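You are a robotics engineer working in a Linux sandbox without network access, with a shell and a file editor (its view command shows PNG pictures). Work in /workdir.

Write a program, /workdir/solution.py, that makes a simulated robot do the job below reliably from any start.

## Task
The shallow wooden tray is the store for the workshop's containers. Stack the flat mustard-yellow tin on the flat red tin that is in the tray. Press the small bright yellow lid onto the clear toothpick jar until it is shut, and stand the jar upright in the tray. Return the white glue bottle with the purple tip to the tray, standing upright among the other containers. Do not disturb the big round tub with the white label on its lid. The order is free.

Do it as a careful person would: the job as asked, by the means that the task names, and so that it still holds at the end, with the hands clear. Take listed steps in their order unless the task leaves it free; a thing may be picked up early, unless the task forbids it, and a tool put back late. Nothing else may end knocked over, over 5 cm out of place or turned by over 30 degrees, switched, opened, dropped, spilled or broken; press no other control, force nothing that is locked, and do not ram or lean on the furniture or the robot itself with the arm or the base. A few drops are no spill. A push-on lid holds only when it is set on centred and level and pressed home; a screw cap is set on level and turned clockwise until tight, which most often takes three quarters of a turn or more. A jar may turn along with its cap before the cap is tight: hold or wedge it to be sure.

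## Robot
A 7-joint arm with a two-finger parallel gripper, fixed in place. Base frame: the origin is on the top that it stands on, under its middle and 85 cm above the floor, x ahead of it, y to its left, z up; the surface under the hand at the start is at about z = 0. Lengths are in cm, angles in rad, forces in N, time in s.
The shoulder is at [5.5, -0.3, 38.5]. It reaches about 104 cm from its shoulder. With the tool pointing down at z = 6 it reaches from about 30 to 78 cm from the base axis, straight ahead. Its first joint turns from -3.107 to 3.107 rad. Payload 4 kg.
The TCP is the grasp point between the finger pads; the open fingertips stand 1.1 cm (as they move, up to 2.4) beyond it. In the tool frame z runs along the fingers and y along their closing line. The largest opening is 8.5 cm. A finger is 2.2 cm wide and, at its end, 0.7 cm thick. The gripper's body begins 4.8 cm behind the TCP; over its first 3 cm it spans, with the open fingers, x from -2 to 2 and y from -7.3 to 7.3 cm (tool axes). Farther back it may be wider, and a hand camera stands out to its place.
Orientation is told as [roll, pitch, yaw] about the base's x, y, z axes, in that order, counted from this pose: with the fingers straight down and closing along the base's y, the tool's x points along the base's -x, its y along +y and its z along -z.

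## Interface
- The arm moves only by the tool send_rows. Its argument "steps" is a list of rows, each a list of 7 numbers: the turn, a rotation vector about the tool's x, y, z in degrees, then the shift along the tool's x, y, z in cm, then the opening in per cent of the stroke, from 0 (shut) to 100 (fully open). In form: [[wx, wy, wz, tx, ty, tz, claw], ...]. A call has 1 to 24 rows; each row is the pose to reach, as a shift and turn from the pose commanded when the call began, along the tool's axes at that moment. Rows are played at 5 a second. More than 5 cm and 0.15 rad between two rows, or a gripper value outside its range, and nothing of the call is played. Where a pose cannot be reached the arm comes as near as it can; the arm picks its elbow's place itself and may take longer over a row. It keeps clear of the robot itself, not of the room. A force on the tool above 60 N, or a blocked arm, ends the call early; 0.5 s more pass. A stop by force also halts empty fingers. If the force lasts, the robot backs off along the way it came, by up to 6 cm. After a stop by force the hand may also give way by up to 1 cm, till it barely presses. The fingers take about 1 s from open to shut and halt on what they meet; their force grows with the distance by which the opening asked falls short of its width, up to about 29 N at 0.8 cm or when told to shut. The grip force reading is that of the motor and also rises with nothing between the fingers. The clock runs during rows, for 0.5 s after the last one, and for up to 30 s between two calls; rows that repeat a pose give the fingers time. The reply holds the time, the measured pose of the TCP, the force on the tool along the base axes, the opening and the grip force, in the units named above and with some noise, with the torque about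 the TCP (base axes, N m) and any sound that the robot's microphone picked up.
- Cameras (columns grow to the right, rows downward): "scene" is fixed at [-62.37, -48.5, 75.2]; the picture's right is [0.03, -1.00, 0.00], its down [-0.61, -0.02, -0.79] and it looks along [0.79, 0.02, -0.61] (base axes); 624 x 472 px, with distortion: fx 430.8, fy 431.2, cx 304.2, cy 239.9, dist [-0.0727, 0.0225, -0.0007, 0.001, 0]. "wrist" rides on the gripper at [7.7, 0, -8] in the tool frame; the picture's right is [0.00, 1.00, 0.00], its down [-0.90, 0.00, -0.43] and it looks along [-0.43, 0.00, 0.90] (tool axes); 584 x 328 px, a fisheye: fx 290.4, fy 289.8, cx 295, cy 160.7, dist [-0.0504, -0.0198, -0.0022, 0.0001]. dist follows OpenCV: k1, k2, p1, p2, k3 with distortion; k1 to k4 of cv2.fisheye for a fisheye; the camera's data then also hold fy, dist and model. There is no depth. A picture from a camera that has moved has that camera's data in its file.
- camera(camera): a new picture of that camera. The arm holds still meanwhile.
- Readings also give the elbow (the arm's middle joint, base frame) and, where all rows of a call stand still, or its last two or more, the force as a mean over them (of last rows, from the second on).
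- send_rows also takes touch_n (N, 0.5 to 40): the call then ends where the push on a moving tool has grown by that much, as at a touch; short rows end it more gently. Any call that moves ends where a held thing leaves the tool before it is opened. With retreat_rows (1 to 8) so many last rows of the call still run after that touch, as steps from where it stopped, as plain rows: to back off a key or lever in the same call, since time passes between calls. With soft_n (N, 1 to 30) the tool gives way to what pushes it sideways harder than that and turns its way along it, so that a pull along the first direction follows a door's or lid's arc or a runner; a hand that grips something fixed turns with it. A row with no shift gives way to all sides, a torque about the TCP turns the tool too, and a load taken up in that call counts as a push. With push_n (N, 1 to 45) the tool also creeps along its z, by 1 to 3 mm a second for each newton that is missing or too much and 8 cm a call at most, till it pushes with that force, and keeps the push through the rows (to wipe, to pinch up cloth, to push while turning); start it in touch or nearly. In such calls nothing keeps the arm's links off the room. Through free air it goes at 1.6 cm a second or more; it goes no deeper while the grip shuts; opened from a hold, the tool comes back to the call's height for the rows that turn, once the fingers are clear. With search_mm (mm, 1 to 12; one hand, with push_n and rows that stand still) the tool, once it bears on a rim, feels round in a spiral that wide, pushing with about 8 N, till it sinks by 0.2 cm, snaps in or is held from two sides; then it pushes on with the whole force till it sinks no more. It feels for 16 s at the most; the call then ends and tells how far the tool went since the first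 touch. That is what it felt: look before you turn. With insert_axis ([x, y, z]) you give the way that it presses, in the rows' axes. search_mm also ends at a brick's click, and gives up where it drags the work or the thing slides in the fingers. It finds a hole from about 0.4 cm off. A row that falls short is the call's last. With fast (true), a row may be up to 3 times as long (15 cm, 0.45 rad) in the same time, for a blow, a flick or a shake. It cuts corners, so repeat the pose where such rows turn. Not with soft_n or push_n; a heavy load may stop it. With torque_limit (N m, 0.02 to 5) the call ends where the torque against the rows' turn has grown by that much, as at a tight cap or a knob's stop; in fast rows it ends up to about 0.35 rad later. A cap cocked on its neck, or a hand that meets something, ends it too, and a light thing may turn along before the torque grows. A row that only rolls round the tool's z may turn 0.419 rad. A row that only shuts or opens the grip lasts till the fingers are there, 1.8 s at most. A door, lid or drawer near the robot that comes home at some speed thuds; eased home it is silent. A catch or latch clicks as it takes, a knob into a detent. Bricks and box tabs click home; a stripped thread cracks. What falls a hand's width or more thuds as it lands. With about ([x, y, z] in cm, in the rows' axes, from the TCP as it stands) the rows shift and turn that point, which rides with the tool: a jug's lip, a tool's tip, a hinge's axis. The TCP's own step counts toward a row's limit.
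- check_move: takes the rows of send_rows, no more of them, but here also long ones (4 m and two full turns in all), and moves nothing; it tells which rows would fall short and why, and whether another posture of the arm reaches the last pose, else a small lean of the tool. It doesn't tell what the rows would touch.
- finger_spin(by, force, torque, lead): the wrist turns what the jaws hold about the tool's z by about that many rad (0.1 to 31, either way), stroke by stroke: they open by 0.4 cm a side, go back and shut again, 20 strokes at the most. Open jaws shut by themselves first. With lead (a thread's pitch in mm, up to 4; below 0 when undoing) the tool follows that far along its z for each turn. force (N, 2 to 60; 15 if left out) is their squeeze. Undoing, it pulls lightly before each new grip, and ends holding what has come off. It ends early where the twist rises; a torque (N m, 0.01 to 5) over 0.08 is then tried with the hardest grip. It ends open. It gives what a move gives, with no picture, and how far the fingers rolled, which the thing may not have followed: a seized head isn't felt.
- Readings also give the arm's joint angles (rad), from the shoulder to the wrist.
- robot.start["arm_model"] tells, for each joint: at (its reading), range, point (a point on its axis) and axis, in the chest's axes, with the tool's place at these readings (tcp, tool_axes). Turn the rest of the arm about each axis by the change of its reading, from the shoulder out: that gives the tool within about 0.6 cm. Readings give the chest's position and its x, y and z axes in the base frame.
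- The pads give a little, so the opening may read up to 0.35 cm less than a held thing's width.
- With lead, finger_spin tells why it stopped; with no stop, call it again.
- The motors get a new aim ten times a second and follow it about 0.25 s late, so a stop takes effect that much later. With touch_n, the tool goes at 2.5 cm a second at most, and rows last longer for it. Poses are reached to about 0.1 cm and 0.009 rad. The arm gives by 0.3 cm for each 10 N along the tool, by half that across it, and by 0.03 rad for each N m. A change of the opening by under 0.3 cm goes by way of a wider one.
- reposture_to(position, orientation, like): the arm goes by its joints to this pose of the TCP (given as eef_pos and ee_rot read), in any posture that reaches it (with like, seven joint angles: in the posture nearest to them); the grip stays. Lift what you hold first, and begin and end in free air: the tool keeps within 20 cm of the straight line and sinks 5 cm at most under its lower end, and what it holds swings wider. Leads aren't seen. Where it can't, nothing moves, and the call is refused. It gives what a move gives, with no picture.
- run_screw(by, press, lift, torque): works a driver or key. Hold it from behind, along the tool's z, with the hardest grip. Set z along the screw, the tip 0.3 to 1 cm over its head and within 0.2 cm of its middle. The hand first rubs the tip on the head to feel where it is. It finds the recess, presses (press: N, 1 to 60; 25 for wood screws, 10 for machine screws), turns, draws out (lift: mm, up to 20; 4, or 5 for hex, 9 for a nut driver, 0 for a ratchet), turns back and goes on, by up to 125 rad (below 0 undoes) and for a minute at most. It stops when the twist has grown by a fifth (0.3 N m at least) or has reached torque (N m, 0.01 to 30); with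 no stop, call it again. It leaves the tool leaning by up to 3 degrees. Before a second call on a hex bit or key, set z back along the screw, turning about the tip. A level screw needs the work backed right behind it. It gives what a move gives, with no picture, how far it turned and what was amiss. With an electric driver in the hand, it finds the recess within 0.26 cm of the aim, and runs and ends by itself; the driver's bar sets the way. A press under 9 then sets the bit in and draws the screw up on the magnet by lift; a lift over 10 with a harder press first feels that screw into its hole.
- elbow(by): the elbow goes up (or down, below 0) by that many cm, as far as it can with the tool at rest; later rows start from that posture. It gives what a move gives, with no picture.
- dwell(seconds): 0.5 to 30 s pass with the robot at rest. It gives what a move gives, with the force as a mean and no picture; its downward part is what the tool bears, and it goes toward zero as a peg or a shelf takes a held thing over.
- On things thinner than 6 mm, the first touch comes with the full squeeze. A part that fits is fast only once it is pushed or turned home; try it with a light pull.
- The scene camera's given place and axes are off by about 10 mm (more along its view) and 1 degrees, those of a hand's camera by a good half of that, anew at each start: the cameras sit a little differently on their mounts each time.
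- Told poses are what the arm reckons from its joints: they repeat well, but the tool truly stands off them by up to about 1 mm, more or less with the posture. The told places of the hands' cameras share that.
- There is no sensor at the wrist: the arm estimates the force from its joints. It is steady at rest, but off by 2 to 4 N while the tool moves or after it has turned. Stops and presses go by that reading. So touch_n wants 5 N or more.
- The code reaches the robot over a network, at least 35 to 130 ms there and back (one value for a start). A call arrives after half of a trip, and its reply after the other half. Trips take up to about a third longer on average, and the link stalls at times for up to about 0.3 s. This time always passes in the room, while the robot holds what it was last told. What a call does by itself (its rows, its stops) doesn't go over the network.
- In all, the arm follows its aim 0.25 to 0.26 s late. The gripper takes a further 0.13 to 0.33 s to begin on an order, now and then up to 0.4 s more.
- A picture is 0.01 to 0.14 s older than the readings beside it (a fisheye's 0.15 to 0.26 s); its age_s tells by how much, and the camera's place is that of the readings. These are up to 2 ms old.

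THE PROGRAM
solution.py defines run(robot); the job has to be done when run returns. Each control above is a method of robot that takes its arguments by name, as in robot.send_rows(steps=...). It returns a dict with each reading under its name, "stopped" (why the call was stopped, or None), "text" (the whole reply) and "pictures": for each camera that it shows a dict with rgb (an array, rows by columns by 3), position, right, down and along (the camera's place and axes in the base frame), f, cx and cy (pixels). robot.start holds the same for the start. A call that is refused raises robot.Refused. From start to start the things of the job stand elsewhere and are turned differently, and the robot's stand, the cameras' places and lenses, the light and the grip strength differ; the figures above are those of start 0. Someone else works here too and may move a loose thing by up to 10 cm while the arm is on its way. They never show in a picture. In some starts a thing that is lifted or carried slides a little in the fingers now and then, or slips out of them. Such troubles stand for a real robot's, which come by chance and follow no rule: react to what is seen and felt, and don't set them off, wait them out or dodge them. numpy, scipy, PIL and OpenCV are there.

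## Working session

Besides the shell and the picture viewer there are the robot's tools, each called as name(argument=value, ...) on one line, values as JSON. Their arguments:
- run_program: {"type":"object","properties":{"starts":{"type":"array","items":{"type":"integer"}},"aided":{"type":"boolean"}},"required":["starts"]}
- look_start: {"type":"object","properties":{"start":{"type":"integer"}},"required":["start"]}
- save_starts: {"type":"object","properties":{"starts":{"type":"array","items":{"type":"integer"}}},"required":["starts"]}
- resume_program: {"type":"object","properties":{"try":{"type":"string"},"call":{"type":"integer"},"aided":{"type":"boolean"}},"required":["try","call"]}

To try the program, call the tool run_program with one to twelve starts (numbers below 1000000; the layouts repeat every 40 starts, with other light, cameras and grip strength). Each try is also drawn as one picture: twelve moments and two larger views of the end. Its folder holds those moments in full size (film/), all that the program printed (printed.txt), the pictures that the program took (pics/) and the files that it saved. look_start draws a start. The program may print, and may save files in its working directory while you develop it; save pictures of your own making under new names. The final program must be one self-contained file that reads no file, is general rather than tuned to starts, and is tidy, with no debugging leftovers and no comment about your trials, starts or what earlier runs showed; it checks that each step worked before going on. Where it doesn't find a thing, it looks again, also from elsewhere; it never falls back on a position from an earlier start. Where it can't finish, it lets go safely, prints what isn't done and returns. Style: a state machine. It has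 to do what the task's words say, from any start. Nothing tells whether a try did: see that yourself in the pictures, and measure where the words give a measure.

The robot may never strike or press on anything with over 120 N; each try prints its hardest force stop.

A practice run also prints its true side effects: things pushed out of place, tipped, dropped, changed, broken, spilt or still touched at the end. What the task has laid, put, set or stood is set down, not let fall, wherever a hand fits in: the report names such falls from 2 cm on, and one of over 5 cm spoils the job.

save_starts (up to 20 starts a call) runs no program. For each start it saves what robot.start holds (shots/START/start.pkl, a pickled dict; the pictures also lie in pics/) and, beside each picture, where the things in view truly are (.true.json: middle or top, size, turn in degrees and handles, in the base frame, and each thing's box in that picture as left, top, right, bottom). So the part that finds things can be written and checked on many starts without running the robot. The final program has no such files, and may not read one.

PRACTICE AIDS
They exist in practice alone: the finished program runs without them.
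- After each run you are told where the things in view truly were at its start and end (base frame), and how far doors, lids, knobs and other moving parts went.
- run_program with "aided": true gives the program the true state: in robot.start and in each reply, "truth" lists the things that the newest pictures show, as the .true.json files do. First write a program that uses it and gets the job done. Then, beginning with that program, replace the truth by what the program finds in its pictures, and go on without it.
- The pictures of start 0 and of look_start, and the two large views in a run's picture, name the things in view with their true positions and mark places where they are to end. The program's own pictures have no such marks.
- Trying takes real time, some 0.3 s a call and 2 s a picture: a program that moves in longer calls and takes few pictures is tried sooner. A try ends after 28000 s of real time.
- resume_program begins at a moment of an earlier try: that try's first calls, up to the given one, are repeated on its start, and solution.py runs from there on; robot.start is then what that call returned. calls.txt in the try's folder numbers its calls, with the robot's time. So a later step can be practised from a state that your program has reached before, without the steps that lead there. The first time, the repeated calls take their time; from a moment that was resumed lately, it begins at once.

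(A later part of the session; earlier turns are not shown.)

```bash
cd /workdir && cat src/p4_world.py src/p5_planning.py
```

```text
# ---------------------------------------------------------------------------
# What is known of the room, and how much room the hand has in it
# ---------------------------------------------------------------------------

BASE_RADIUS = 15.5
HEADROOM = 2.0  # kept over things when passing


def hand_boxes(opening):
    """The hand as boxes (x, y and z ranges in the tool frame); the first six make the fingers."""
    tip, gap = fingertip(opening), opening / 2
    finger = [((-1.1, 1.1), (gap, gap + 0.75), (tip - 2.0, tip)),
              ((-1.1, 1.1), (gap, gap + 1.3), (tip - 4.2, tip - 2.0)),
              ((-1.9, 1.9), (gap, gap + 3.1), (tip - 7.0, tip - 4.2))]
    return finger + [(x, (-y[1], -y[0]), z) for x, y, z in finger] + [
        ((-2.0, 2.0), (-6.6, 6.6), (-9.5, -4.8)),
        ((-5.5, 0.0), (-3.0, 3.0), (-12.0, -7.0)),
        ((0.0, 9.7), (-1.8, 1.8), (-11.5, -7.0)),
        ((0.0, 8.5), (-4.7, 4.7), (-17.0, -13.5))]


def box_surface(box, spacing=1.2):
    lines = [np.linspace(low, high, int(np.ceil((high - low) / spacing)) + 1) for low, high in box]
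    grid = np.stack(np.meshgrid(*lines, indexing="ij"), axis=-1)
    inner = np.zeros(grid.shape[:3], bool)
    inner[1:-1, 1:-1, 1:-1] = True
    return grid[~inner]


@lru_cache(maxsize=None)
def hand_points(opening):
    wrist = lathe(*[(4.6, -z) for z in (7.8, 10, 12.5, 15, 18, 22, 26, 31, 36)])[::3]
    return np.vstack([wrist] + [box_surface(box) for box in hand_boxes(opening)])


def placed(poses, local):
    return np.array([pose.to_base(local) for pose in poses])


@dataclass
class World:
    things: dict = field(default_factory=dict)
    walls: list = field(default_factory=list)  # (outward normal, offset)
    bare: np.ndarray = field(default_factory=lambda: np.zeros((0, 3)))  # places well inside the worktop
    litter: np.ndarray = field(default_factory=lambda: np.zeros((0, 3)))  # small bits on the tray's floor

    def note(self, thing):
        self.things[thing.kind] = thing

    def inside_tray(self, points):
        """How far points lie inside the tray's inner walls (below 0: outside them)."""
        over = np.abs(self.things[TRAY].to_local(points)[..., :2]) - TRAY_SIZE[:2] / 2
        outside = np.linalg.norm(np.maximum(over, 0), axis=-1) + np.minimum(over.max(-1), 0)
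        return -outside - TRAY_WALL

    def ground(self, points):
        return TRAY_FLOOR * (self.inside_tray(points) > 0) if TRAY in self.things else 0.0 * points[..., 2]

    def prisms(self, points, skip):
        """For each obstacle: the points' level distance from it, and its top."""
        xy = points[..., :2]
        yield np.linalg.norm(xy, axis=-1) - BASE_RADIUS, 45.0
        for normal, offset in self.walls:
            yield offset - xy @ normal[:2], 200.0
        for kind, thing in self.things.items():
            if kind is TRAY:
                yield np.abs(self.inside_tray(points) + TRAY_WALL / 2) - TRAY_WALL / 2, TRAY_SIZE[2]
            elif kind not in skip:
                yield from thing.prisms(xy)

    def room(self, points, skip=()):
        return least_gap(points, self.prisms(points, skip))

    def lift_needed(self, points, skip):
        """For each set of points along a way: how far it must rise to pass over what is beside it."""
        lifts = []
        for gap, top in self.prisms(points, skip):
            beside = 1.8 if top < 40 else min(1.8, gap[[0, -1]].min() - 0.1)
            lifts.append(np.where(gap < beside, top + HEADROOM - points[..., 2], -99.0).max(-1))
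        return np.max(lifts, axis=0)

    def floor_gap(self, spots, kind):
        """Level distance between a thing standing at each spot and its neighbours."""
        return np.min([gap for gap, _ in self.prisms(spots, (kind,))], axis=0) - kind.radius

    def tray_spot(self, kind, later):
        """The roomiest place in the tray that also leaves room for the kinds that come later."""
        x, y = np.meshgrid(*[np.arange(-side / 2, side / 2, 0.4) for side in TRAY_SIZE[:2]])
        spots = self.things[TRAY].to_base(np.c_[x.ravel(), y.ravel(), np.full(x.size, TRAY_FLOOR)])
        spots = spots[self.inside_tray(spots) > 2]

        def gaps(of):
            to_litter = cdist(spots, self.litter).min(1, initial=99.0) - of.radius
            return np.minimum(self.floor_gap(spots, of), np.maximum(to_litter + 0.4, 0.2))

        score = gaps(kind)
        for other in later:
            shared = np.minimum(gaps(other), cdist(spots, spots) - kind.radius - other.radius).max(1)
            score = np.minimum(score, shared) + 0.1 * score
        best = np.argmax(score)
        return spots[best] if gaps(kind)[best] > 0 else None

    def free_spots(self, thing, count=8):
        """Places on the worktop with room all round, handy for the arm and not far from the thing."""
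        gap = self.floor_gap(self.bare, thing.kind)
        radius = np.linalg.norm(self.bare[:, :2] - SHOULDER[:2], axis=1)
        cost = (np.linalg.norm(self.bare - thing.middle, axis=1) + 6 * np.maximum(11 - gap, 0)
                + 6 * np.maximum(np.abs(radius - 52) - 14, 0))
        spots = []
        for i in np.argsort(cost):
            if len(spots) < count and gap[i] > 3 and all(apart(self.bare[i], spot) > 6 for spot in spots):
                spots.append(self.bare[i])
        return spots


def least_gap(points, prisms):
    """The least distance from each set of points to upright prisms (below 0: inside one)."""
    gaps = []
    for gap, top in prisms:
        over = points[..., 2] - top
        gaps.append((np.hypot(np.maximum(gap, 0), np.maximum(over, 0)) + np.minimum(np.maximum(gap, over), 0)).min(-1))
    return np.min(gaps, axis=0)


def plan_view(views, points):
    """Each view's brightness at a grid of points; NaN where it doesn't show them."""
    layers = []
    for view in views:
        pixels = view.project(points.reshape(-1, 3))
        layer = view.sample(view.rgb.mean(2), pixels.reshape(*points.shape[:2], 2))
        layer[~view.shows(pixels).reshape(layer.shape)] = np.nan
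        layers.append(layer)
    return np.array(layers)


def map_worktop(world, views):
    """Note the extent of the dark worktop round the tray, and the bright wall behind it."""
    x, y = np.meshgrid(*2 * [np.arange(-60.0, 60.5)])
    grid, distance = world.things[TRAY].foot + np.stack([x, y, 0 * x], axis=-1), np.hypot(x, y)
    layers = plan_view(views, grid)
    layers /= np.nanpercentile(layers[:, distance < 30], 25, axis=1)[:, None, None]
    light = np.fmin.reduce(layers)
    seen = np.isfinite(light) & (distance < 55)

    steps = []
    for angle in np.radians(np.arange(0, 360, 1.5)):
        band = np.round(x[seen] * np.cos(angle) + y[seen] * np.sin(angle)).astype(int) + 60
        profile = np.bincount(band, light[seen], 121) / (np.bincount(band, minlength=121) + 10)
        rise = np.convolve(profile, [1] * 4 + [-1] * 4, "same")[77:110] / 4
        steps.append((rise.max(), angle, 16.5 + np.argmax(rise)))
    rise, angle, offset = max(steps)
    if rise > 1.0:
        world.walls = [(level(angle), offset + level(angle) @ world.things[TRAY].foot - 1.0)]

    regions, _ = ndimage.label((np.nan_to_num(light, nan=9.0) < 1.5) | (world.inside_tray(grid) > -4))
    inland = ndimage.distance_transform_edt(np.pad(regions == regions[60, 60], 1))[1:-1, 1:-1]
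    world.bare = grid[(inland > 7) & (x % 2 == 0) & (y % 2 == 0)]


def map_litter(world, views):
    """Note small dark bits that lie on the tray's floor, so that nothing is stood on them."""
    x, y = np.meshgrid(*[np.arange(-side / 2, side / 2, 0.1) for side in TRAY_SIZE[:2]])
    grid = world.things[TRAY].to_base(np.stack([x, y, TRAY_FLOOR + 0.2 + 0 * x], axis=-1))
    shade = [layer / cv2.morphologyEx(np.nan_to_num(layer) + 1e-3, cv2.MORPH_CLOSE, np.ones((13, 13)))
             for layer in plan_view(views, grid)]
    dark = (np.ma.median(np.ma.masked_invalid(shade), axis=0).filled(1.0) < 0.89) & (world.inside_tray(grid) > 0)
    regions, _ = ndimage.label(ndimage.binary_dilation(dark, iterations=3))
    small = [i + 1 for i, box in enumerate(ndimage.find_objects(regions))
             if max(side.stop - side.start for side in box) < 26 and np.sum(dark[box]) > 12]
    world.litter = grid[dark & np.isin(regions, small)]


# ---------------------------------------------------------------------------
# Planning: grips, places to look from, and routes
# ---------------------------------------------------------------------------

ROLLS = np.radians(np.arange(-150, 151, 10))
LEANS = sorted(np.arange(-9, 17) / 10, key=lambda lean: abs(lean - 0.01))
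CAMERA_PLACE, CAMERA_SLANT = np.array([7.7, 0.0, -8.0]), 0.445
CRUISE_HEIGHT = 23.0


class Setback(Exception):
    """A step did not go as planned; the text says what was seen or felt."""


def jaw_opening(width):
    """The opening with which the fingers pass a thing of this width."""
    return min(width + 2.2, FULL_OPEN)


def in_tool(thing, pose):
    return Thing(thing.kind, pose.to_tool(thing.foot), pose.axes.T @ thing.axes)


def in_base(held, pose):
    return Thing(held.kind, pose.to_base(held.foot), pose.axes @ held.axes)


def standing_pose(held, foot, heading):
    """The tool pose at which the held thing stands upright on foot."""
    lean = np.arctan2(held.axis[0], -held.axis[2])
    return Pose(foot - tool_axes(heading, lean) @ held.foot, heading, lean)


def roomiest(world, poses, width, rise, skip, roll):
    """The pose with the best mix of room, spare reach (also 'rise' higher) and little turning; and its cost."""
    reach = np.array([min(reach_margin(pose), reach_margin(pose.shifted(rise * UP))) for pose in poses])
    poses, reach = [pose for pose, margin in zip(poses, reach) if margin > 0], reach[reach > 0]
    if not poses:
        return None, np.inf
    room = np.minimum(*[world.room(placed(poses, hand_points(opening)), skip) for opening in (width, jaw_opening(width))])
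    turning = np.array([abs(pose.roll - roll) + abs(pose.roll) for pose in poses])
    cost = (np.interp(room, [0.15, 0.7, 1.5, 4.0], [3.0, 0.8, 0.3, 0.0]) + np.interp(reach, [0, 1.5], [0.2, 0.0])
            + 0.05 * turning + np.where(room < 0.15, np.inf, 0.0))
    return (poses[np.argmin(cost)], cost.min()) if np.isfinite(cost.min()) else (None, np.inf)


def grip_pose(world, thing, handle, heading, lean):
    """The pose that has the handle between the pads and the hand off the ground, or None."""
    pose = Pose(thing.along(handle.height), heading, lean)
    pose = pose.shifted((handle.bite - fingertip(handle.width)) * pose.axes[:, 2])
    points = pose.to_base(hand_points(handle.width))
    rise = max(0.25 + world.ground(thing.middle) - points[:, 2].min(), 0.0)
    return pose.shifted(rise * UP) if rise < 0.6 else None


def hover_rise(thing, pose, opening):
    """How far above a grip pose the fingers are clear of the thing's top."""
    return max(thing.points[:, 2].max() + 1.5 - pose.to_base(hand_points(opening))[:, 2].min(), 2.0)


def plan_standing(world, held, width, foot, roll, skip=()):
    """The best tool pose for standing the held thing on foot, and its cost."""
    poses = [standing_pose(held, foot, azimuth(foot) + r) for r in ROLLS]
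    stood, opened = in_base(held, poses[0]), poses[0].to_base(hand_points(jaw_opening(width)))
    short = max(0.2 + world.ground(foot) - poses[0].to_base(hand_points(width))[:, 2].min(), 0.0)
    if short > 1.2 or least_gap(opened, stood.prisms(opened[:, :2])) < 0.2:
        return None, np.inf
    poses = [pose.shifted(short * UP) for pose in poses]
    pose, cost = roomiest(world, poses, width, hover_rise(stood, poses[0], width), (held.kind, *skip), roll)
    return pose, cost + short


@dataclass(frozen=True)
class Move:
    """Take a thing of this kind with this grip, and stand it on foot."""
    kind: Kind
    handle: Handle
    grip: Pose
    foot: np.ndarray


def plan_move(world, thing, feet, roll, skip=()):
    """The best way to stand the thing on one of these feet, or None."""
    handle = thing.kind.lying_handle if thing.tilt > 0.6 and thing.kind.lying_handle else thing.kind.handle
    fans = [azimuth(thing.middle) + ROLLS] if thing.tilt < 0.05 else [[bearing(thing.axis) + side] for side in (0, np.pi)]
    best, best_cost = None, np.inf
    for lean, headings in product(LEANS, fans):
        poses = [pose for pose in (grip_pose(world, thing, handle, heading, lean) for heading in headings) if pose]
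        if not poses or abs(lean) >= best_cost:
            continue
        grip, grip_cost = roomiest(world, poses, handle.width, hover_rise(thing, poses[0], handle.width), (thing.kind,), roll)
        for order, foot in enumerate(feet):
            cost = abs(lean) + grip_cost + 0.1 * order
            if cost < best_cost:
                cost += plan_standing(world, in_tool(thing, grip), handle.width, foot, grip.roll, skip)[1]
            if cost < best_cost:
                best, best_cost = Move(thing.kind, handle, grip, foot), cost
    return best


def view_pose(target, distance, heading, lean, aside=0.12):
    """The tool pose from which the wrist camera sees target, 'aside' rad above the picture's middle."""
    sight = np.array([-np.sin(CAMERA_SLANT - aside), 0.0, np.cos(CAMERA_SLANT - aside)])
    return Pose(target - tool_axes(heading, lean) @ (CAMERA_PLACE + distance * sight), heading, lean)


def plan_view_pose(world, target, distance, heading, opening):
    """A free pose to look at target from, as near to the wished distance and heading as can be."""
    choices = sorted(((abs(spin) + 1.5 * abs(lean) + 0.1 * extra, spin, lean, extra)
                      for spin in np.radians(np.arange(-180, 180, 20)) for lean in LEANS[:20] for extra in (0, 5, 11)))
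    for _, spin, lean, extra in choices:
        pose = view_pose(target, distance + extra, heading + spin, lean)
        if reach_margin(pose) > 0.5:
            points = pose.to_base(hand_points(opening))
            if points[:, 2].min() > 2.5 and world.room(points) > 2.0:
                return pose
    raise Setback("there is no free place to look from")


def plan_preview(world, target, final, held, width):
    """A pose near the final one, turned alike, from which target is seen past the held thing; or None."""
    for distance in np.arange(12.0, 26.0):
        pose = view_pose(target, distance, final.heading, final.lean, aside=0.25)
        points = pose.to_base(np.vstack([hand_points(width), held.points]))
        if pose.p[2] > final.p[2] + 1.2 and reach_margin(pose) > 0 and world.room(points, (held.kind,)) > 1.2:
            return pose
    return None


def overhead(world, final, held, width):
    """The pose over the final one at which the load is still above its neighbours."""
    points = placed([final], np.vstack([hand_points(width), held.points]))
    return final.shifted(max(world.lift_needed(points, (held.kind,))[0], HEADROOM) * UP)


def course(start, roll, goal, bulge, step):
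    """Evenly spaced poses from start to goal, in a line that bows out sideways by bulge."""
    shift, spin = goal.p - start.p, goal.roll - roll
    length = np.linalg.norm(shift[:2]) + 1.2 * abs(bulge)
    swing = abs(spin + wrap(azimuth(goal.p) - azimuth(start.p))) + abs(goal.lean - start.lean)
    share = np.linspace(0, 1, int(max(length / step, swing / 0.08)) + 2)
    bow = bulge * np.sin(np.pi / 2 * np.minimum(1, 3 * np.minimum(share, 1 - share)))
    places = start.p + np.outer(share, shift) + np.outer(bow, level(bearing(shift) + np.pi / 2))
    return [Pose(p, azimuth(p) + roll + t * spin, start.lean + t * (goal.lean - start.lean)) for p, t in zip(places, share)]


def raised(world, poses, shape, step, cruise, skip):
    """The poses at heights that clear everything: at cruise height, or as low as can be without one."""
    points, z = placed(poses, shape), np.array([pose.p[2] for pose in poses])
    need = z + np.maximum(world.lift_needed(points, skip), HEADROOM - points[..., 2].min(-1))
    need = ndimage.maximum_filter1d(need, 3, mode="nearest")
    need[[0, -1]] = np.maximum(need, z)[[0, -1]]
    slope = step * np.abs(np.subtract.outer(np.arange(len(z)), np.arange(len(z))))
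    if cruise is not None:
        need = np.max([need, z, np.minimum(cruise, np.minimum(z[0] + 1.2 * slope[0], z[-1] + 1.2 * slope[-1]))], axis=0)
    return [replace(pose, p=at_height(pose.p, height)) for pose, height in zip(poses, np.max(need - slope, axis=1))]


def plan_route(world, start, roll, goal, opening, held=None):
    """Poses from start to goal: well above everything with an empty hand, low and round things with a load."""
    shape = np.vstack([hand_points(opening)] + ([held.points] if held else []))
    step, skip = (1.5, (held.kind,)) if held else (3.0, ())
    bulges = (0, 5, -5, 9, -9, 13, -13, 20, -20) if apart(start.p, goal.p) > 12 else (0,)
    least_reach = min(reach_margin(start), 0.0) - 0.3

    def drop_risk(poses):
        return sum(1 + 0.4 * in_base(held, pose).points[:, 2].min() for pose in poses)

    for cruise in (None,) if held else (CRUISE_HEIGHT, 0.0):
        routes = (raised(world, course(start, roll, goal, bulge, step), shape, step, cruise, skip) for bulge in bulges)
        routes = (poses for poses in routes if min(reach_margin(pose) for pose in poses[1:]) > least_reach)
        best = min(routes, key=drop_risk, default=None) if held else next(routes, None)
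        if best:
            corners = [start] + best + [goal]
            return [pose for a, b in zip(corners, corners[1:]) for pose in straight(a, b, 1.5 * step)]
    raise Setback("there is no clear route")
```

```bash
cd /workdir && cat src/p6_arm.py src/dev.py
```

```text
# ---------------------------------------------------------------------------
# The arm, its fingers and its cameras
# ---------------------------------------------------------------------------

SCATTER = 0.035  # how far a move ends from its aim, along each axis


class Arm:
    def __init__(self, robot):
        self.robot = robot
        self.reading = robot.start
        self.aim, self.aim_axes = tool_of(robot.start)  # the pose last commanded; rows count from it
        self.doubt = 0.0                                # variance of self.aim
        self.claw = 100.0
        self.mount = np.zeros(6)
        self.sounds = ""

    @property
    def pose(self):
        return pose_of(self.reading)

    @property
    def roll(self):
        """The pose's roll, on the side to which the last joint is wound."""
        roll, joint = self.pose.roll, self.reading["joint angles"][6]
        return roll + 2 * np.pi * np.sign(joint) * (abs(roll - joint) > np.pi)

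    @property
    def width(self):
        return float(np.clip(round(self.reading["gripper_width"], 1), 0.0, FULL_OPEN))

    def send(self, rows, **options):
        try:
            self.reading = self.robot.send_rows(steps=[[*map(float, row), self.claw] for row in rows], **options)
        except self.robot.Refused as refusal:
            raise Setback(f"a move was refused: {refusal}")
        self.sounds += str(self.reading.get("heard") or "")
        if np.any(rows) or self.reading["stopped"]:
            self.track(np.asarray(rows[-1]))
        return self.reading["stopped"]

    def track(self, row):
        """Reckon the commanded pose from the last row and from the pose reached, which scatters round it."""
        aim, aim_axes = self.aim + self.aim_axes @ row[3:], self.aim_axes @ turn(np.radians(row[:3]))
        p, axes = tool_of(self.reading)
        off, twist = p - aim, turn_of(axes @ aim_axes.T)
        lost = self.reading["stopped"] or np.linalg.norm(off) > 0.3 or np.linalg.norm(twist) > 0.02
        self.doubt += 1.0 if lost else 1e-4 + (0.003 * np.linalg.norm(row[3:])) ** 2
        gain = self.doubt / (self.doubt + SCATTER ** 2)
        self.aim, self.aim_axes = aim + gain * off, turn(gain * twist) @ aim_axes
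        self.doubt = 1.0 if lost else self.doubt * (1 - gain)

    def follow(self, poses, touch=None):
        """Go through the poses. With touch (N), stop at such a push and return True."""
        goal = poses[-1]
        poses = [pose for a, b in zip([self.pose, *poses], poses) for pose in straight(a, b, 4.0)]
        poses += [] if touch else [goal, goal]
        for first in range(0, len(poses), 24):
            batch = poses[first:first + 24]
            stopped = self.send(self.rows(batch), **({"touch_n": touch} if touch else {}))
            if stopped and touch and "left the tool" not in stopped:
                return True
            if stopped:
                raise Setback(stopped)
            if np.linalg.norm(self.pose.p - batch[-1].p) > 3.0:
                raise Setback("the arm fell short of a pose")
        return False

    def rows(self, poses):
        return [[*np.degrees(turn_of(self.aim_axes.T @ pose.axes)), *(pose.p - self.aim) @ self.aim_axes] for pose in poses]

    def slide(self, goal, step=2.0, touch=None):
        return self.follow(straight(self.pose, goal, step), touch)

    def feel_in(self):
        """Bear lightly on a rim and feel round in a spiral till the held thing sinks in."""
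        self.send(np.zeros((3, 6)), push_n=6.0, search_mm=4.0, insert_axis=[*map(float, -UP @ self.aim_axes)])
        self.aim, self.doubt = self.pose.p, 1.0

    def rise(self, height):
        """Go up by this much, drawing in or out a little where the reach asks for it."""
        start = self.pose
        goals = [start.shifted(height * UP + out * level(azimuth(start.p))) for out in (0, -0.5, 0.5, -1, 1, -2, 2, -4, 4)]
        self.slide(next((goal for goal in goals if reach_margin(goal) > -0.2), goals[0]), step=1.5)

    def grip(self, opening):
        self.claw = 100.0 * opening / FULL_OPEN
        self.send(np.zeros((3, 6)))

    def wait(self, seconds):
        self.reading = self.robot.dwell(seconds=seconds)

    def look(self):
        return self.wrist_view(self.robot.camera(camera="wrist")["pictures"]["wrist"])

    def look_from_afar(self):
        return View(self.robot.camera(camera="scene")["pictures"]["scene"], np.zeros(6))

    def wrist_view(self, picture):
        p, axes = tool_of(self.reading)
        fingers = [p + np.array(list(product(*box))) @ axes.T for box in hand_boxes(self.width)[:6]]
        return View(picture, self.mount).past(fingers)


# ---- development harness (not part of the final program) ----
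import pickle as _pk, builtins as _b, time as _time
_LOG=open('log.txt','w'); _SHOTS=[]; _TRUTH={}; _CUR={}; _OLD={}
np.set_printoptions(precision=2,suppress=True,linewidth=220)
_NAMES={'parts tray':TRAY,'wood filler tub':TUB,'stain tin':RED_TIN,'wax tin':TIN,'toothpick jar':JAR,'toothpick jar lid':LID,'glue bottle':BOTTLE}
def log(*a): _b.print(*a,file=_LOG,flush=True)
def print(*a): log('!!',*a); _b.print(*a)
def _truth(r):
    for t in r.get('truth',[]):
        if 'centre' in t and t['name'] in _NAMES: _TRUTH[_NAMES[t['name']]]=t
class _Robot:
    def __init__(s,r): s.r=r; s.start=r.start; s.Refused=r.Refused; s.n=0; s.last=r.start; _truth(r.start)
    def send_rows(s,**k):
        r=s.last=s.r.send_rows(**k); s.n+=1
        log(f"   #{s.n} t{r['clock']:.0f} n{len(k['steps'])} tch{k.get('touch_n') or k.get('search_mm') and 'SEARCH'} p{np.array(r['eef_pos'])} l{pose_of(r).lean:.2f} r{pose_of(r).roll:.2f} F{r['ft_force']} w{r['gripper_width']} q{np.array(r['joint angles'])}",r.get('heard') or '',(r['stopped'] or '')[:90]); return r
    def dwell(s,**k): s.n+=1; s.last=s.r.dwell(**k); return s.last
    def camera(s,**k):
        r=s.r.camera(**k); s.n+=1; _truth(r); j=_CUR['job']
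        t=_TRUTH.get(JAR if j.subject is SHUT_JAR else j.subject)
        log(f"   #{s.n} pic{len(_SHOTS)}",*( [t['centre'],'tilt',t['tilt']] if t else []))
        if t and j.held:
            c=pose_of(s.last).to_tool(np.array(t['centre']))
            if _CUR['state']=='grasp': _CUR['ref']=c
            elif 'ref' in _CUR and np.linalg.norm(c-_CUR['ref'])>0.2: log('** true slide',j.held.kind.name,c-_CUR['ref'],'tilt',t['tilt'])
        for kk,tt in _TRUTH.items():
            o=_OLD.get(kk); _OLD[kk]=tt
            if o and kk is not j.subject and not(j.subject is SHUT_JAR and kk in(JAR,LID)) and np.linalg.norm(np.subtract(o['centre'],tt['centre']))>0.25: log('** moved',kk.name,o['centre'],tt['centre'],tt['tilt'])
        _SHOTS.append(dict(state=_CUR['state'],subject=j.subject and j.subject.name,camera=k['camera'],picture=r['pictures'][k['camera']],truth=r.get('truth'),reading={a:s.last[a] for a in('eef_pos','ee_rot','gripper_width','joint angles')},mount=j.arm.mount.copy(),
            things={a.name:(b.foot,b.axes) for a,b in j.things.items()},held=j.held and (j.held.kind.name,j.held.foot,j.held.axes,j.held_seen and (j.held_seen.foot,j.held_seen.axes)))); return r
def _wrap(name):
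    f=getattr(Job,name)
    def g(self):
        _CUR['state']=name; log(name.upper(),self.subject and self.subject.name)
        r=f(self)
        if name in('survey','inspect','approach','carry'):
            o=[]
            for k,t in self.things.items():
                if name=='survey' or k is self.subject and name!='carry' or name=='carry' and k is BASES.get(self.subject):
                    T=_TRUTH.get(JAR if k is SHUT_JAR else k)
                    o.append(f"{k.name} {t.foot} tilt{t.tilt:.2f}"+(f" err{(t.along(3.5) if k is SHUT_JAR else t.middle)[:2]-T['centre'][:2]}" if T else ''))
            log('  =',*o)
            if name=='survey': log('  mount',np.degrees(self.arm.mount[:3]),self.arm.mount[3:])
        return r
    setattr(Job,name,g)
for _s in State:
    if _s is not State.DONE: _wrap(_s.name.lower())
_rec=Job.recognise
def _recognise(self,kind,views):
    t=_rec(self,kind,views)
    if t is None or kind is self.subject or kind is BASES.get(self.subject): log('      rec',kind.name,len(views),None if t is None else (t.foot,round(float(t.tilt),2),round(float(refit(t,STANDING,views,0.2)[1]),2)))
    return t
Job.recognise=_recognise
def run(robot):
    j=_CUR['job']=Job(_Robot(robot))
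    try: j.run()
    finally:
        _pk.dump(_SHOTS,open('shots.pkl','wb')); log('END',[k.name for k in j.pending()],round(_time.process_time()))
```

```bash
cd /workdir && cat src/p7_job.py
```

```text
# ---------------------------------------------------------------------------
# The job, as a state machine
# ---------------------------------------------------------------------------

class State(Enum):
    SURVEY = auto()    # find the tray and the things, and calibrate the wrist camera
    CHOOSE = auto()    # pick the next move
    APPROACH = auto()  # look closely, and bring the open fingers round the thing
    GRASP = auto()     # shut the fingers, lift, and see that it has come along
    CARRY = auto()     # take it to just over its place, and see that both are as expected
    SET_DOWN = auto()  # lower it till it touches, and let go
    PRESS = auto()     # press the lid home
    INSPECT = auto()   # see where and how the thing now stands
    RECOVER = auto()   # after a setback: free the hand safely
    REVIEW = auto()    # look over the finished tray
    LEAVE = auto()     # take the hand away and report
    DONE = auto()


STEPS = {TIN: "the mustard tin is not stacked on the red tin",
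         LID: "the lid is not shut on the jar",
         SHUT_JAR: "the shut jar does not stand in the tray",
         BOTTLE: "the glue bottle does not stand in the tray"}
MOST_TRIES = 10
GOOD_MATCH = 0.6
TOUCH = 6.0
PRESS_FORCES = (15.0, 22.0)


class Job:
    def __init__(self, robot):
        self.arm = Arm(robot)
        self.world = World()
        self.things = self.world.things
        self.tries = Counter()
        self.subject = None  # the kind of thing being worked on
        self.move = None
        self.held = None     # the thing in the fingers, in the tool frame
        self.held_seen = None
        self.final = None    # the tool pose at which the held thing stands on its place

    def run(self):
        state = State.SURVEY
        while state is not State.DONE:
            try:
                state = getattr(self, state.name.lower())()
            except Setback as setback:
                print(f"{state.name.lower()}: {setback}")
                self.tries["setbacks"] += 1
                state = State.RECOVER if state is not State.LEAVE else State.DONE
        for kind in self.pending():
            print(f"Not done: {STEPS[kind]}.")

    # -- What is done, and what belongs where --------------------------------

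    def pending(self):
        return [kind for kind in STEPS if not self.is_done(kind)]

    def is_done(self, kind):
        thing = self.things.get(kind)
        if kind is LID:
            return SHUT_JAR in self.things
        if thing is None or not thing.upright or (self.held and self.held.kind is kind):
            return False
        if kind is TIN:
            return RED_TIN in self.things and np.linalg.norm(thing.foot - self.things[RED_TIN].along(RED_TIN.height)) < 0.8
        return self.world.inside_tray(thing.foot) > 1.8 and abs(thing.foot[2] - TRAY_FLOOR) < 0.3

    def destination(self, kind):
        """Where the thing's foot belongs, or None."""
        if kind in BASES:
            base = self.things.get(BASES[kind])
            return base.along(base.kind.height) if base and base.upright else None
        return self.world.tray_spot(kind, [other for other in (SHUT_JAR, BOTTLE) if other is not kind and not self.is_done(other)])

    # -- Moving and looking --------------------------------------------------

    def travel(self, goal):
        arm = self.arm
        arm.follow(plan_route(self.world, arm.pose, arm.roll, goal, arm.width, self.held))
        if np.linalg.norm(arm.pose.p - goal.p) > 0.4:
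            arm.slide(goal)

    def look_at(self, target, distance, heading):
        self.travel(plan_view_pose(self.world, target, distance, heading, self.arm.width))
        return self.arm.look()

    def recognise(self, kind, views):
        """The thing as these views show it, or None."""
        known = self.things.get(kind)
        matches = []
        if known and known.upright:
            matches.append(refit(known, sliding(kind), views))
        if best_of(matches)[1] < 0.8:
            matches += [find_standing(kind, views, height, allowed) for height, allowed in self.supports(kind)]
        thing, match = best_of(matches)
        return thing if match > GOOD_MATCH else None

    def supports(self, kind):
        """The heights on which a thing may stand, each with a test of whether it is over that support."""
        world = self.world
        yield TRAY_FLOOR, lambda thing: world.inside_tray(thing.foot) > 0
        if kind not in (TUB, RED_TIN):
            yield 0.0, lambda thing: world.inside_tray(thing.foot) < -TRAY_WALL
        base = self.things.get(BASES.get(kind))
        if base:
            yield base.along(base.kind.height)[2], lambda thing: apart(thing.foot, base.foot) < base.kind.radius

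    def notice_changes(self, view):
        """Follow loose things that this view shows to stand elsewhere than they did."""
        for kind, thing in list(self.things.items()):
            if (kind.handle and kind is not self.subject and thing.upright and thing.foot[2] == 0
                    and view.shows(view.project(thing.mark), 15)[0]):
                seen = self.recognise(kind, [view])
                if seen and 1.0 < apart(seen.foot, thing.foot) < 14:
                    print(f"The {kind.name} stands {apart(seen.foot, thing.foot):.0f} cm from where it was.")
                    self.world.note(seen)

    def examine(self, kind, place):
        """Look closely from two sides for the thing near this place, and note it if it is there."""
        heading = azimuth(place) + np.clip(self.arm.roll, -1.2, 1.2)
        views = [self.look_at(place, 24, heading),
                 self.look_at(place, 19, heading - 1.1 * np.sign(self.arm.roll + 1e-3))]
        thing = self.recognise(kind, views)
        if thing:
            self.world.note(thing)
            self.notice_changes(views[0])
        return thing

    def search(self, kind):
        """Look for the thing from high over its last place and over the worktop, and examine what may be it."""
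        tray, known = self.things[TRAY], self.things.pop(kind, None)
        places = [tray.to_base([u, v, 0]) for u, v in ((0, 0), (0, 26), (0, -26), (12, 0), (-12, 0))]
        examined = []
        for place in ([at_height(known.middle, 0)] if known else []) + places:
            try:
                view = self.look_at(place, 42, self.arm.pose.heading)
                for spot in self.sightings(kind, view):
                    if all(apart(spot, other) > 4 for other in examined):
                        examined.append(spot)
                        if self.examine(kind, spot):
                            return True
            except Setback as setback:
                print(f"search: {setback}")
        return False

    def sightings(self, kind, view):
        """Places where the view shows something of the thing's colour."""
        thing, match = best_of(find_standing(kind, [view], height, allowed) for height, allowed in self.supports(kind))
        spots = [thing.mark] if match > 0.3 else []
        if kind is not JAR:
            spots += [view.on_plane(centre, 2.0)[0] for centre, _ in patches(view, kind.colour)[:2]]
        return [spot for spot in spots if apart(spot, SHOULDER) < 105]

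    def held_now(self, view):
        """The held thing in the tool frame, moved by as much as the view shows it to have slid."""
        pose, view = self.arm.pose, view.whole()
        before = in_base(self.held_seen, pose)
        thing, match = refit(before, FLOATING, [view], 0.4)
        drift = np.subtract(*[view.project(each.shape(each.kind.parts[0])) for each in (thing, before)])
        if match > 0.45 and np.linalg.norm(drift, axis=1).mean() < (2.5 if thing.kind is LID else 7.0):
            return self.held
        thing, match = find_slid(before, self.move.handle, pose, view)
        if match < 0.4:
            raise Setback(f"the {before.kind.name} is not seen in the fingers as it was")
        thing = in_tool(thing, pose)
        return Thing(thing.kind, self.held.foot + thing.foot - self.held_seen.foot, thing.axes @ self.held_seen.axes.T @ self.held.axes)

    # -- States --------------------------------------------------------------

    def survey(self):
        arm, world = self.arm, self.world
        self.tries["surveys"] += 1
        tray, match = best_of(find_standing(TRAY, [view]) for view in (arm.look_from_afar(), arm.look()))
        if match < 0.25:
            arm.slide(replace(arm.pose.shifted(3 * UP), heading=arm.pose.heading - 0.8 * np.sign(arm.roll)))
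            raise Setback("the tray is not in sight")

        side = np.sign(arm.roll)
        centre = tray.along(TRAY.height)
        self.travel(Pose(at_height(centre, max(arm.pose.p[2], 30.0)), azimuth(centre) + np.clip(arm.roll, -2.6, 2.6)))
        views = [self.look_at(centre, 42, azimuth(centre) + side * roll) for roll in (1.5, 0.0, -1.5)]
        tray, _ = find_standing(TRAY, views, allowed=lambda thing: apart(thing.foot, centre) < 12)
        if tray is None:
            raise Setback("the tray is not seen from above")
        (tray,), _ = fit([tray], [TURNING], views, (2.0, 1.0, 0.5, 0.25), arm.mount)
        world.note(tray)
        map_worktop(world, views)
        for kind in (TUB, RED_TIN, TIN, LID, JAR, BOTTLE):
            thing = self.recognise(kind, views) or next(filter(None, (self.recognise(kind, [view]) for view in views)), None)
            if thing:
                world.note(thing)
        for kind in (BOTTLE, TUB, RED_TIN, TIN, LID, JAR):
            if kind not in self.things:
                self.search(kind)
        if TUB not in self.things or RED_TIN not in self.things:
            raise Setback("the containers in the tray are not seen")

        red = self.things[RED_TIN].mark
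        views += [self.look_at(red, 22, azimuth(red) + side * roll) for roll in (-1.4, 0.0, 1.4)]
        kinds = [kind for kind in (TRAY, RED_TIN, TUB, TIN, LID) if kind in self.things and self.things[kind].upright]
        things, _ = fit([self.things[kind] for kind in kinds], [sliding(kind) for kind in kinds], views, (0.8, 0.4, 0.2, 0.12), arm.mount)
        for thing in things:
            world.note(thing)
        map_litter(world, views)
        self.tries["surveyed"] = 1
        return State.CHOOSE

    def choose(self):
        for kind in self.pending():
            if self.tries[kind] >= MOST_TRIES or (kind is SHUT_JAR and kind not in self.things):
                continue
            self.tries[kind] += 1
            missing = [needed for needed in (kind, BASES.get(kind)) if needed and needed not in self.things]
            if missing:
                self.tries[kind] += 3
                self.subject = missing[0]
                return State.INSPECT
            self.move = self.plan(self.things[kind])
            if self.move:
                self.subject = self.move.kind
                return State.APPROACH
            print(f"choose: no way is found to move the {kind.name}")
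        return State.REVIEW

    def plan(self, thing):
        """Straight to its place if that can be; else to a handier place first; else a neighbour out of its way."""
        world, roll, foot = self.world, self.arm.roll, self.destination(thing.kind)
        if foot is None:
            return None
        move = plan_move(world, thing, [foot], roll, (JAR,) if thing.kind is LID else ()) if thing.upright else None
        loose = [other for other in self.things.values() if other.kind.handle and other.kind is not JAR]
        for other in sorted(loose, key=lambda other: apart(other.middle, thing.middle)):
            if move is None and apart(other.middle, thing.middle) < 16:
                move = plan_move(world, other, world.free_spots(other), roll)
        return move

    def approach(self):
        arm, move = self.arm, self.move
        believed, opening = self.things[move.kind], jaw_opening(move.handle.width)
        arm.grip(opening)

        def check(views, allowance):
            thing = self.recognise(move.kind, views)
            if thing is None:
                raise Setback(f"the {move.kind.name} is not seen where it was")
            self.world.note(thing)
            shift = thing.along(move.handle.height) - believed.along(move.handle.height)
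            if np.linalg.norm(shift) > allowance:
                raise Setback(f"the {move.kind.name} is {np.linalg.norm(shift):.1f} cm from where it was")
            return move.grip.shifted(shift)

        view = self.look_at(believed.mark, 24, move.grip.heading)
        self.notice_changes(view)
        grip = check([view], 1.5)
        rise = hover_rise(believed, move.grip, opening)
        steep = view_pose(self.things[move.kind].mark, 14, grip.heading, grip.lean, aside=0.25)
        if move.kind is LID and reach_margin(steep) > 0 and self.world.room(steep.to_base(hand_points(opening))) > 1:
            self.travel(steep)
            grip = check([arm.look()], 1.8)
            self.travel(grip.shifted(rise * UP))
            if self.recognise(LID, [arm.look()]) is None:
                raise Setback("the lid is not seen where it was")
        else:
            self.travel(grip.shifted(rise * UP))
            grip = check([arm.look()], 1.8)
        arm.slide(grip.shifted(rise * UP))
        if arm.slide(grip, step=0.5, touch=TOUCH + 2):
            raise Setback(f"the fingers met something on the way down to the {move.kind.name}")
        return State.GRASP

    def grasp(self):
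        arm, move = self.arm, self.move
        thing = self.things[move.kind]
        before, match = refit(thing, FLOATING, [arm.look().whole()], 0.6)
        if match < 0.4 or abs(arm.pose.to_tool(before.along(move.handle.height))[1]) > 0.7:
            raise Setback(f"the {move.kind.name} is not between the fingers")
        arm.grip(0.0)
        if abs(arm.width - move.handle.width) > 0.6:
            raise Setback(f"the fingers shut to {arm.width} cm on the {move.kind.name}")
        arm.wait(0.5)
        pose = arm.pose
        after, _ = refit(before, FLOATING, [arm.look().whole()], 0.7)
        pushed = pose.axes[:, 1] * (pose.axes[:, 1] @ (after.foot - before.foot))
        self.held, self.held_seen = in_tool(replace(thing, foot=thing.foot + pushed), pose), in_tool(after, pose)
        arm.slide(pose.shifted(HEADROOM * UP), step=0.5)
        return State.CARRY

    def carry(self):
        arm, world, move = self.arm, self.world, self.move
        base = self.things.get(BASES.get(move.kind))
        if base and apart(base.foot, move.foot) > base.kind.radius:
            base = None
        skip = (JAR,) if base and move.kind is LID else ()
        self.final, _ = plan_standing(world, self.held, move.handle.width, move.foot, arm.roll, skip)
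        if self.final is None:
            raise Setback(f"there is no room to set the {move.kind.name} down")

        preview = base and plan_preview(world, base.along(0.7 * base.kind.height), self.final, self.held, arm.width)
        self.travel(preview or overhead(world, self.final, self.held, arm.width))
        view = arm.look()
        held = self.held_now(view)
        if held is not self.held:
            print(f"The {move.kind.name} has slid by {np.linalg.norm(held.middle - self.held.middle):.1f} cm in the fingers.")
            self.held_seen = Thing(held.kind, self.held_seen.foot + held.foot - self.held.foot, held.axes)
            self.held = held
            if base and move.kind is LID:
                raise Setback("the lid needs a fresh grip")
            return State.CARRY
        if not base:
            return State.SET_DOWN

        carried = in_base(self.held, arm.pose)
        seen = self.recognise(base.kind, [view.past([carried.shape(part) for part in carried.kind.parts])])
        if seen is None:
            del self.things[base.kind]
            raise Setback(f"the {base.kind.name} is not seen where it was")
        world.note(seen)
        self.move = replace(move, foot=seen.along(seen.kind.height))
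        if apart(seen.foot, base.foot) > 1.0:
            return State.CARRY
        self.final = self.final.shifted(self.move.foot - move.foot)
        self.travel(overhead(world, self.final, self.held, arm.width))
        return State.PRESS if move.kind is LID else State.SET_DOWN

    def set_down(self):
        arm, final = self.arm, self.final
        near = final.shifted(1.0 * UP)
        touched = arm.follow(straight(arm.pose, near, 0.5) + straight(near, final.shifted(-1.0 * UP), 0.2), TOUCH)
        if not touched or arm.pose.p[2] > final.p[2] + 0.6:
            raise Setback(f"the {self.held.kind.name} did not touch down at the expected height")
        self.let_go(Thing(self.held.kind, self.move.foot, self.yaw_of_held()))
        return State.INSPECT

    def yaw_of_held(self):
        return turn(bearing(in_base(self.held, self.arm.pose).axes[:, 0]) * UP)

    def let_go(self, thing):
        arm, opening = self.arm, jaw_opening(self.arm.width)
        self.world.note(thing)
        self.held = None
        arm.grip(opening)
        arm.rise(hover_rise(thing, arm.pose, opening))

    def press(self):
        arm, jar, rim = self.arm, self.things[JAR], self.final

        def entered():
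            return arm.pose.p[2] < rim.p[2] - 0.45

        arm.sounds = ""
        arm.slide(rim.shifted(0.5 * UP), step=0.5)
        if not arm.slide(rim.shifted(-1.3 * UP), step=0.08, touch=TOUCH - 1):
            raise Setback("the lid met no jar")
        if not entered():
            arm.feel_in()
        if not entered():
            arm.slide(rim.shifted(HEADROOM * UP), step=0.5)
            raise Setback("the lid does not go onto the jar")
        for force in PRESS_FORCES:
            if "snap" not in arm.sounds:
                arm.slide(arm.pose.shifted(-1.3 * UP), step=0.1, touch=force)
        foot = at_height(in_base(self.held, arm.pose).foot, jar.foot[2])
        del self.things[JAR], self.things[LID]
        self.subject = SHUT_JAR
        self.let_go(Thing(SHUT_JAR, foot))
        return State.INSPECT

    def inspect(self):
        kind = self.subject
        known = self.things.get(kind)
        if not (known and self.examine(kind, known.mark)) and not self.search(kind):
            print(f"inspect: the {kind.name} is not found")
        return State.CHOOSE

    def recover(self):
        arm = self.arm
        if self.tries["setbacks"] > 40 or (self.tries["surveys"] > 5 and not self.tries["surveyed"]):
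            return State.LEAVE
        if not self.tries["surveyed"]:
            return State.SURVEY
        if self.held and arm.width > 1.0:
            carried = in_base(self.held, arm.pose)
            for foot in self.world.free_spots(carried):
                if plan_standing(self.world, self.held, arm.width, foot, arm.roll)[0]:
                    self.move = replace(self.move, foot=foot)
                    return State.CARRY
            return State.LEAVE
        if self.held:
            fallen = in_base(self.held, arm.pose)
            self.world.note(Thing(fallen.kind, at_height(fallen.foot, self.world.ground(fallen.foot))))
            self.held = None
            arm.wait(2.0)
        elif self.move:
            arm.grip(max(arm.width, jaw_opening(self.move.handle.width)))
        arm.rise(float(np.clip(CRUISE_HEIGHT - arm.pose.p[2], 0.5, 10)))
        return State.INSPECT

    def review(self):
        return State.LEAVE

    def leave(self):
        arm = self.arm
        if self.held:
            arm.slide(replace(arm.pose, p=at_height(arm.pose.p, 1.0)), step=0.3, touch=TOUCH)
            self.let_go(in_base(self.held, arm.pose))
        arm.rise(max(30.0 - arm.pose.p[2], 0.5))
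        return State.DONE


BASES = {TIN: RED_TIN, LID: JAR}


def run(robot):
    Job(robot).run()
```

```bash
cd /workdir && ./lg.sh 015_start73 92 135; cat lg.sh summ.py ov.py; ls runs | tail -20; ls runs/015_start73; cat runs/015_start73/calls.txt | sed -n 95,112p
```

```text
 #92 pic31 [48.2, -66.5, 8.8] tilt 0
 rec bottle 1 (([ 48.25, -66.25, 0. ]), 0.0, 0.97)
 #93 t178 n3 p[ 48.15 -66.03 21.42] l0.30 r-0.18 F[0.7, -0.6, -2.4] w5.08 
 #94 t181 n14 tch8.0 p[ 48.11 -66.02 14.77] l0.30 r-0.18 F[-1.0, 1.1, 1.0] w5.08 
 = bottle [ 48.25 -66.25 0. ] tilt0.00 err[0.05 0.25]
GRASP bottle
 #95 pic32 [48.2, -66.5, 8.8] tilt 0
 #96 t183 n3 p[ 48.12 -65.99 14.82] l0.31 r-0.18 F[-0.6, -0.3, 2.8] w2.92 
 #98 pic33 [48.3, -66.5, 8.8] tilt 1
 #99 t186 n6 p[ 48.16 -66. 17.08] l0.32 r-0.18 F[0.1, -0.3, 1.8] w2.92 
CARRY bottle
 #100 t191 n24 p[ 56.52 -40.02 17.06] l0.32 r-0.18 F[-1.3, -2.0, 9.4] w2.92 
 #101 t195 n14 p[ 47.1 -28.46 21.63] l0.29 r-0.17 F[3.1, -1.6, 1.4] w0.76 
 #102 t196 n3 p[ 47.23 -28.58 22.1 ] l0.31 r-0.17 F[0.0, -0.6, -1.7] w0.76 
 #103 pic34 [50.6, -31.8, 12.3] tilt 31
!! carry: the bottle is not seen in the fingers as it was
RECOVER bottle
 #105 t201 n3 p[ 47.11 -28.55 23.11] l0.31 r-0.17 F[-2.2, -1.0, 1.0] w0.76 
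INSPECT bottle
 #106 t203 n8 p[ 47.24 -28.63 24.96] l0.24 r-0.17 F[-0.7, 0.4, 1.3] w0.0 stopped in row 4: the held thing left the tool; the commanded pose is now the
!! inspect: stopped in row 4: the held thing left the tool; the commanded pose is now the measured one
RECOVER bottle
 #107 t205 n3 p[ 47.21 -28.63 24.84] l0.24 r-0.17 F[-0.8, 0.3, 0.6] w5.12 
 #108 t206 n3 p[ 47.19 -28.6 25.23] l0.24 r-0.17 F[-0.2, 1.3, 2.4] w5.12 
INSPECT bottle
 #109 t208 n8 p[ 47.56 -28.68 29.28] l0.00 r-0.17 F[-0.8, -0.1, 2.3] w5.12 
 #110 pic35 [42.0, -28.8, 2.4] tilt 90
** moved mustard tin [42.1, -22.4, 4.2] [42.6, -20.0, 4.2] 0
** moved red tin [42.1, -22.3, 1.6] [42.1, -21.7, 1.6] 0
** moved jar [43.6, -34.5, 3.9] [43.5, -34.8, 3.9] 0
** moved lid [43.6, -34.5, 7.9] [43.5, -34.8, 7.9] 0
 #111 t212 n18 p[ 46.06 -29.19 24.56] l-0.00 r0.95 F[-0.1, -0.8, 1.1] w5.12 
 #112 pic36 [42.0, -28.8, 2.4] tilt 90
 rec bottle 2 None
 #113 t215 n7 p[ 53.01 -26.87 31.83] l-0.00 r0.84 F[-1.1, -0.2, 3.0] w5.12 
 #114 pic37 [42.0, -28.8, 2.4] tilt 90
 #115 t218 n11 p[ 35.42 -26.83 16.71] l-0.00 r0.84 F[-1.2, 0.9, 5.5] w5.12 
 #116 pic38 [42.0, -28.8, 2.4] tilt 90
 #117 t222 n18 p[ 35.41 -26.82 16.75] l0.00 r-0.26 F[-0.2, 1.6, 2.2] w5.12 
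 #118 pic39 [42.0, -28.8, 2.4] tilt 90
 rec bottle 2 None
 #119 t225 n12 p[ 43.57 -35.04 31.79] l-0.00 r-0.25 F[0.0, -0.7, 4.2] w5.12 
 #120 pic40 [42.0, -28.8, 2.4] tilt 90
 #121 t228 n13 p[ 25.18 -16.61 31.79] l0.00 r-0.28 F[-0.4, 0.3, 2.1] w5.12 
 #122 pic41 [42.0, -28.8, 2.4] tilt 90
 #123 t233 n20 p[ 58.42 -48.07 32.3 ] l0.20 r-0.26 F[-0.2, 0.4, 0.9] w5.12 
 #124 pic42 [42.0, -28.8, 2.4] tilt 90
 #125 t236 n12 p[ 51.96 -26.62 31.83] l0.00 r-0.48 F[-1.4, 0.2, 2.3] w5.12 
 #126 pic43 [42.0, -28.8, 2.4] tilt 90
 #127 t239 n12 p[ 35.08 -43.51 31.8 ] l0.00 r-0.02 F[-0.3, 1.4, 2.9] w5.12 
 #128 pic44 [42.0, -28.8, 2.4] tilt 90
!! inspect: the bottle is not found
 =
CHOOSE bottle
INSPECT bottle
 #129 t241 n8 p[ 43.51 -35.06 31.77] l0.00 r-0.25 F[-0.9, 2.1, 2.6] w5.12 
 #130 pic45 [42.0, -28.8, 2.4] tilt 90
 #131 t244 n12 p[ 36.72 -25.93 16.83] l-0.00 r-0.25 F[0.0, 1.6, 1.1] w5.12 
 #132 pic46 [42.0, -28.8, 2.4] tilt 90
 #133 t249 n18 p[ 36.77 -26.02 16.71] l-0.00 r0.85 F[0.4, 0.4, 2.9] w5.12 
 #134 pic47 [42.0, -28.8, 2.4] tilt 90
 rec bottle 2 None
 #135 t252 n11 p[ 27.67 -11.05 31.82] l-0.00 r0.62 F[-1.5, -1.2, 1.0] w5.12 
#!/bin/bash
# lg.sh rundir from to
awk -v a=$2 -v b=$3 '/^   #/{n=substr($1,2)+0} n>=a && n<=b' /workdir/runs/$1/log.txt | sed 's/ q\[[^]]*\]//; s/ tchNone//; s/stopped in row \([0-9]*\): the force on the tool changed.*/touch r\1/; s/array//; s/  */ /g' | cut -c1-150
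import sys,glob,re
for d in sorted(glob.glob(f'/workdir/runs/{sys.argv[1]}_*'),key=lambda d:int(d.split('start')[-1])):
    L=open(d+'/log.txt').read().splitlines(); n=0; out=[]; st=''; pr=0
    for l in L:
        m=re.match(r'\s+#(\d+)',l)
        if m: n=m.group(1)
        if re.match(r'[A-Z_]+ ',l): st=l
        if st.startswith('PRESS') and 'tch' in l and 'tchNone' not in l: pr+=1
        if l.startswith(('!!','**','END')) : out.append(f'#{n} {l[:130]}')
    print(d.split('/')[-1],f'presses {pr}',out[-1]); 
    for o in out[:-1][:int(sys.argv[2]) if len(sys.argv)>2 else 8]: print('     ',o)
"""overlay tool: python ov.py rundir idx... (draws believed things and held thing)"""
import sys,pickle
from lib import *
np.set_printoptions(precision=2,suppress=True,linewidth=200)
KINDS={k.name:k for k in (TRAY,TUB,RED_TIN,TIN,LID,JAR,SHUT_JAR,BOTTLE)}
NAMES={'parts tray':TRAY,'wood filler tub':TUB,'stain tin':RED_TIN,'wax tin':TIN,'toothpick jar':JAR,'toothpick jar lid':LID,'glue bottle':BOTTLE}
def load(run): return pickle.load(open(run+'/shots.pkl','rb'))
def view_of(s,mount=None):
    if s['camera']=='scene': return View(s['picture'],np.zeros(6))
    a=Arm.__new__(Arm); a.reading=s['reading']; a.mount=s['mount'].copy() if mount is None else mount
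    return a.wrist_view(s['picture'])
def things_of(s):
    T={KINDS[n]:Thing(KINDS[n],*v) for n,v in s['things'].items()}
    if s['held']: h=s['held']; T[KINDS[h[0]]]=in_base(Thing(KINDS[h[0]],h[1],h[2]),pose_of(s['reading']))
    return T
def truth_of(s): return {NAMES[t['name']]:t for t in s['truth'] or [] if 'centre' in t and t['name'] in NAMES}
def draw(v,things,scale=1.0,label='',gain=1.2,edges=False):
    im=cv2.resize(np.uint8(np.clip(v.rgb[:,:,::-1]*255*gain,0,255)),None,fx=scale,fy=scale,interpolation=cv2.INTER_CUBIC)
    for c in cv2.findContours(v.blocked,cv2.RETR_LIST,cv2.CHAIN_APPROX_NONE)[0]: cv2.polylines(im,[np.int32(c*scale)],True,(255,100,0),1)
    for t in things:
        if not v.shows(v.project(t.mark),-60)[0] and t.kind is not TRAY and np.linalg.norm(t.mark-v.origin)>20: continue
        for p in t.kind.parts:
            for q in v.silhouette(t.shape(p)): cv2.circle(im,tuple(np.int32(np.round((q+.5)*scale-.5))),1,(0,255,0) if p.colour else (255,255,0),-1)
            if edges and p.colour:
                for q in find_edges(v,t,p,0.4).pixels: cv2.circle(im,tuple(np.int32(np.round((q+.5)*scale-.5))),1,(0,0,255),-1)
    cv2.putText(im,label,(5,18),0,0.6,(0,0,255),2); return im
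def save(ims,cols=3):
    H=max(i.shape[0] for i in ims); W=max(i.shape[1] for i in ims)
    ims=[np.pad(i,((0,H-i.shape[0]),(0,W-i.shape[1]),(0,0))) for i in ims]
    while len(ims)%cols: ims.append(ims[0]*0)
    cv2.imwrite('/workdir/v/sheet.png',np.vstack([np.hstack(ims[i:i+cols]) for i in range(0,len(ims),cols)]))
if __name__=='__main__':
    S=load(sys.argv[1]); idx=list(map(int,sys.argv[2:])); sc=1.5 if len(idx)<=4 else 1.0
    save([draw(view_of(S[i]),things_of(S[i]).values(),sc,f"{i} {S[i]['state']} {S[i]['subject']}") for i in idx],2 if len(idx)<=4 else 3)
011_start49
011_start50
011_start51
011_start52
011_start54
012_start40
013_start47
014_start47
015_start55
015_start56
015_start57
015_start58
015_start59
015_start60
015_start67
015_start68
015_start73
015_start78
015_start80
015_start86
calls.txt
film
film.png
log.txt
pics
printed.txt
shots.pkl
solution.py
95 181.0 s camera
96 182.8 s send_rows
97 183.9 s dwell
98 184.0 s camera
99 185.8 s send_rows
100 191.3 s send_rows
101 194.7 s send_rows
102 195.9 s send_rows
103 195.9 s camera
104 200.2 s dwell
105 201.3 s send_rows
106 202.6 s send_rows
107 204.8 s send_rows
108 206.0 s send_rows
109 208.2 s send_rows
110 208.2 s camera
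111 212.4 s send_rows
112 212.5 s camera
```

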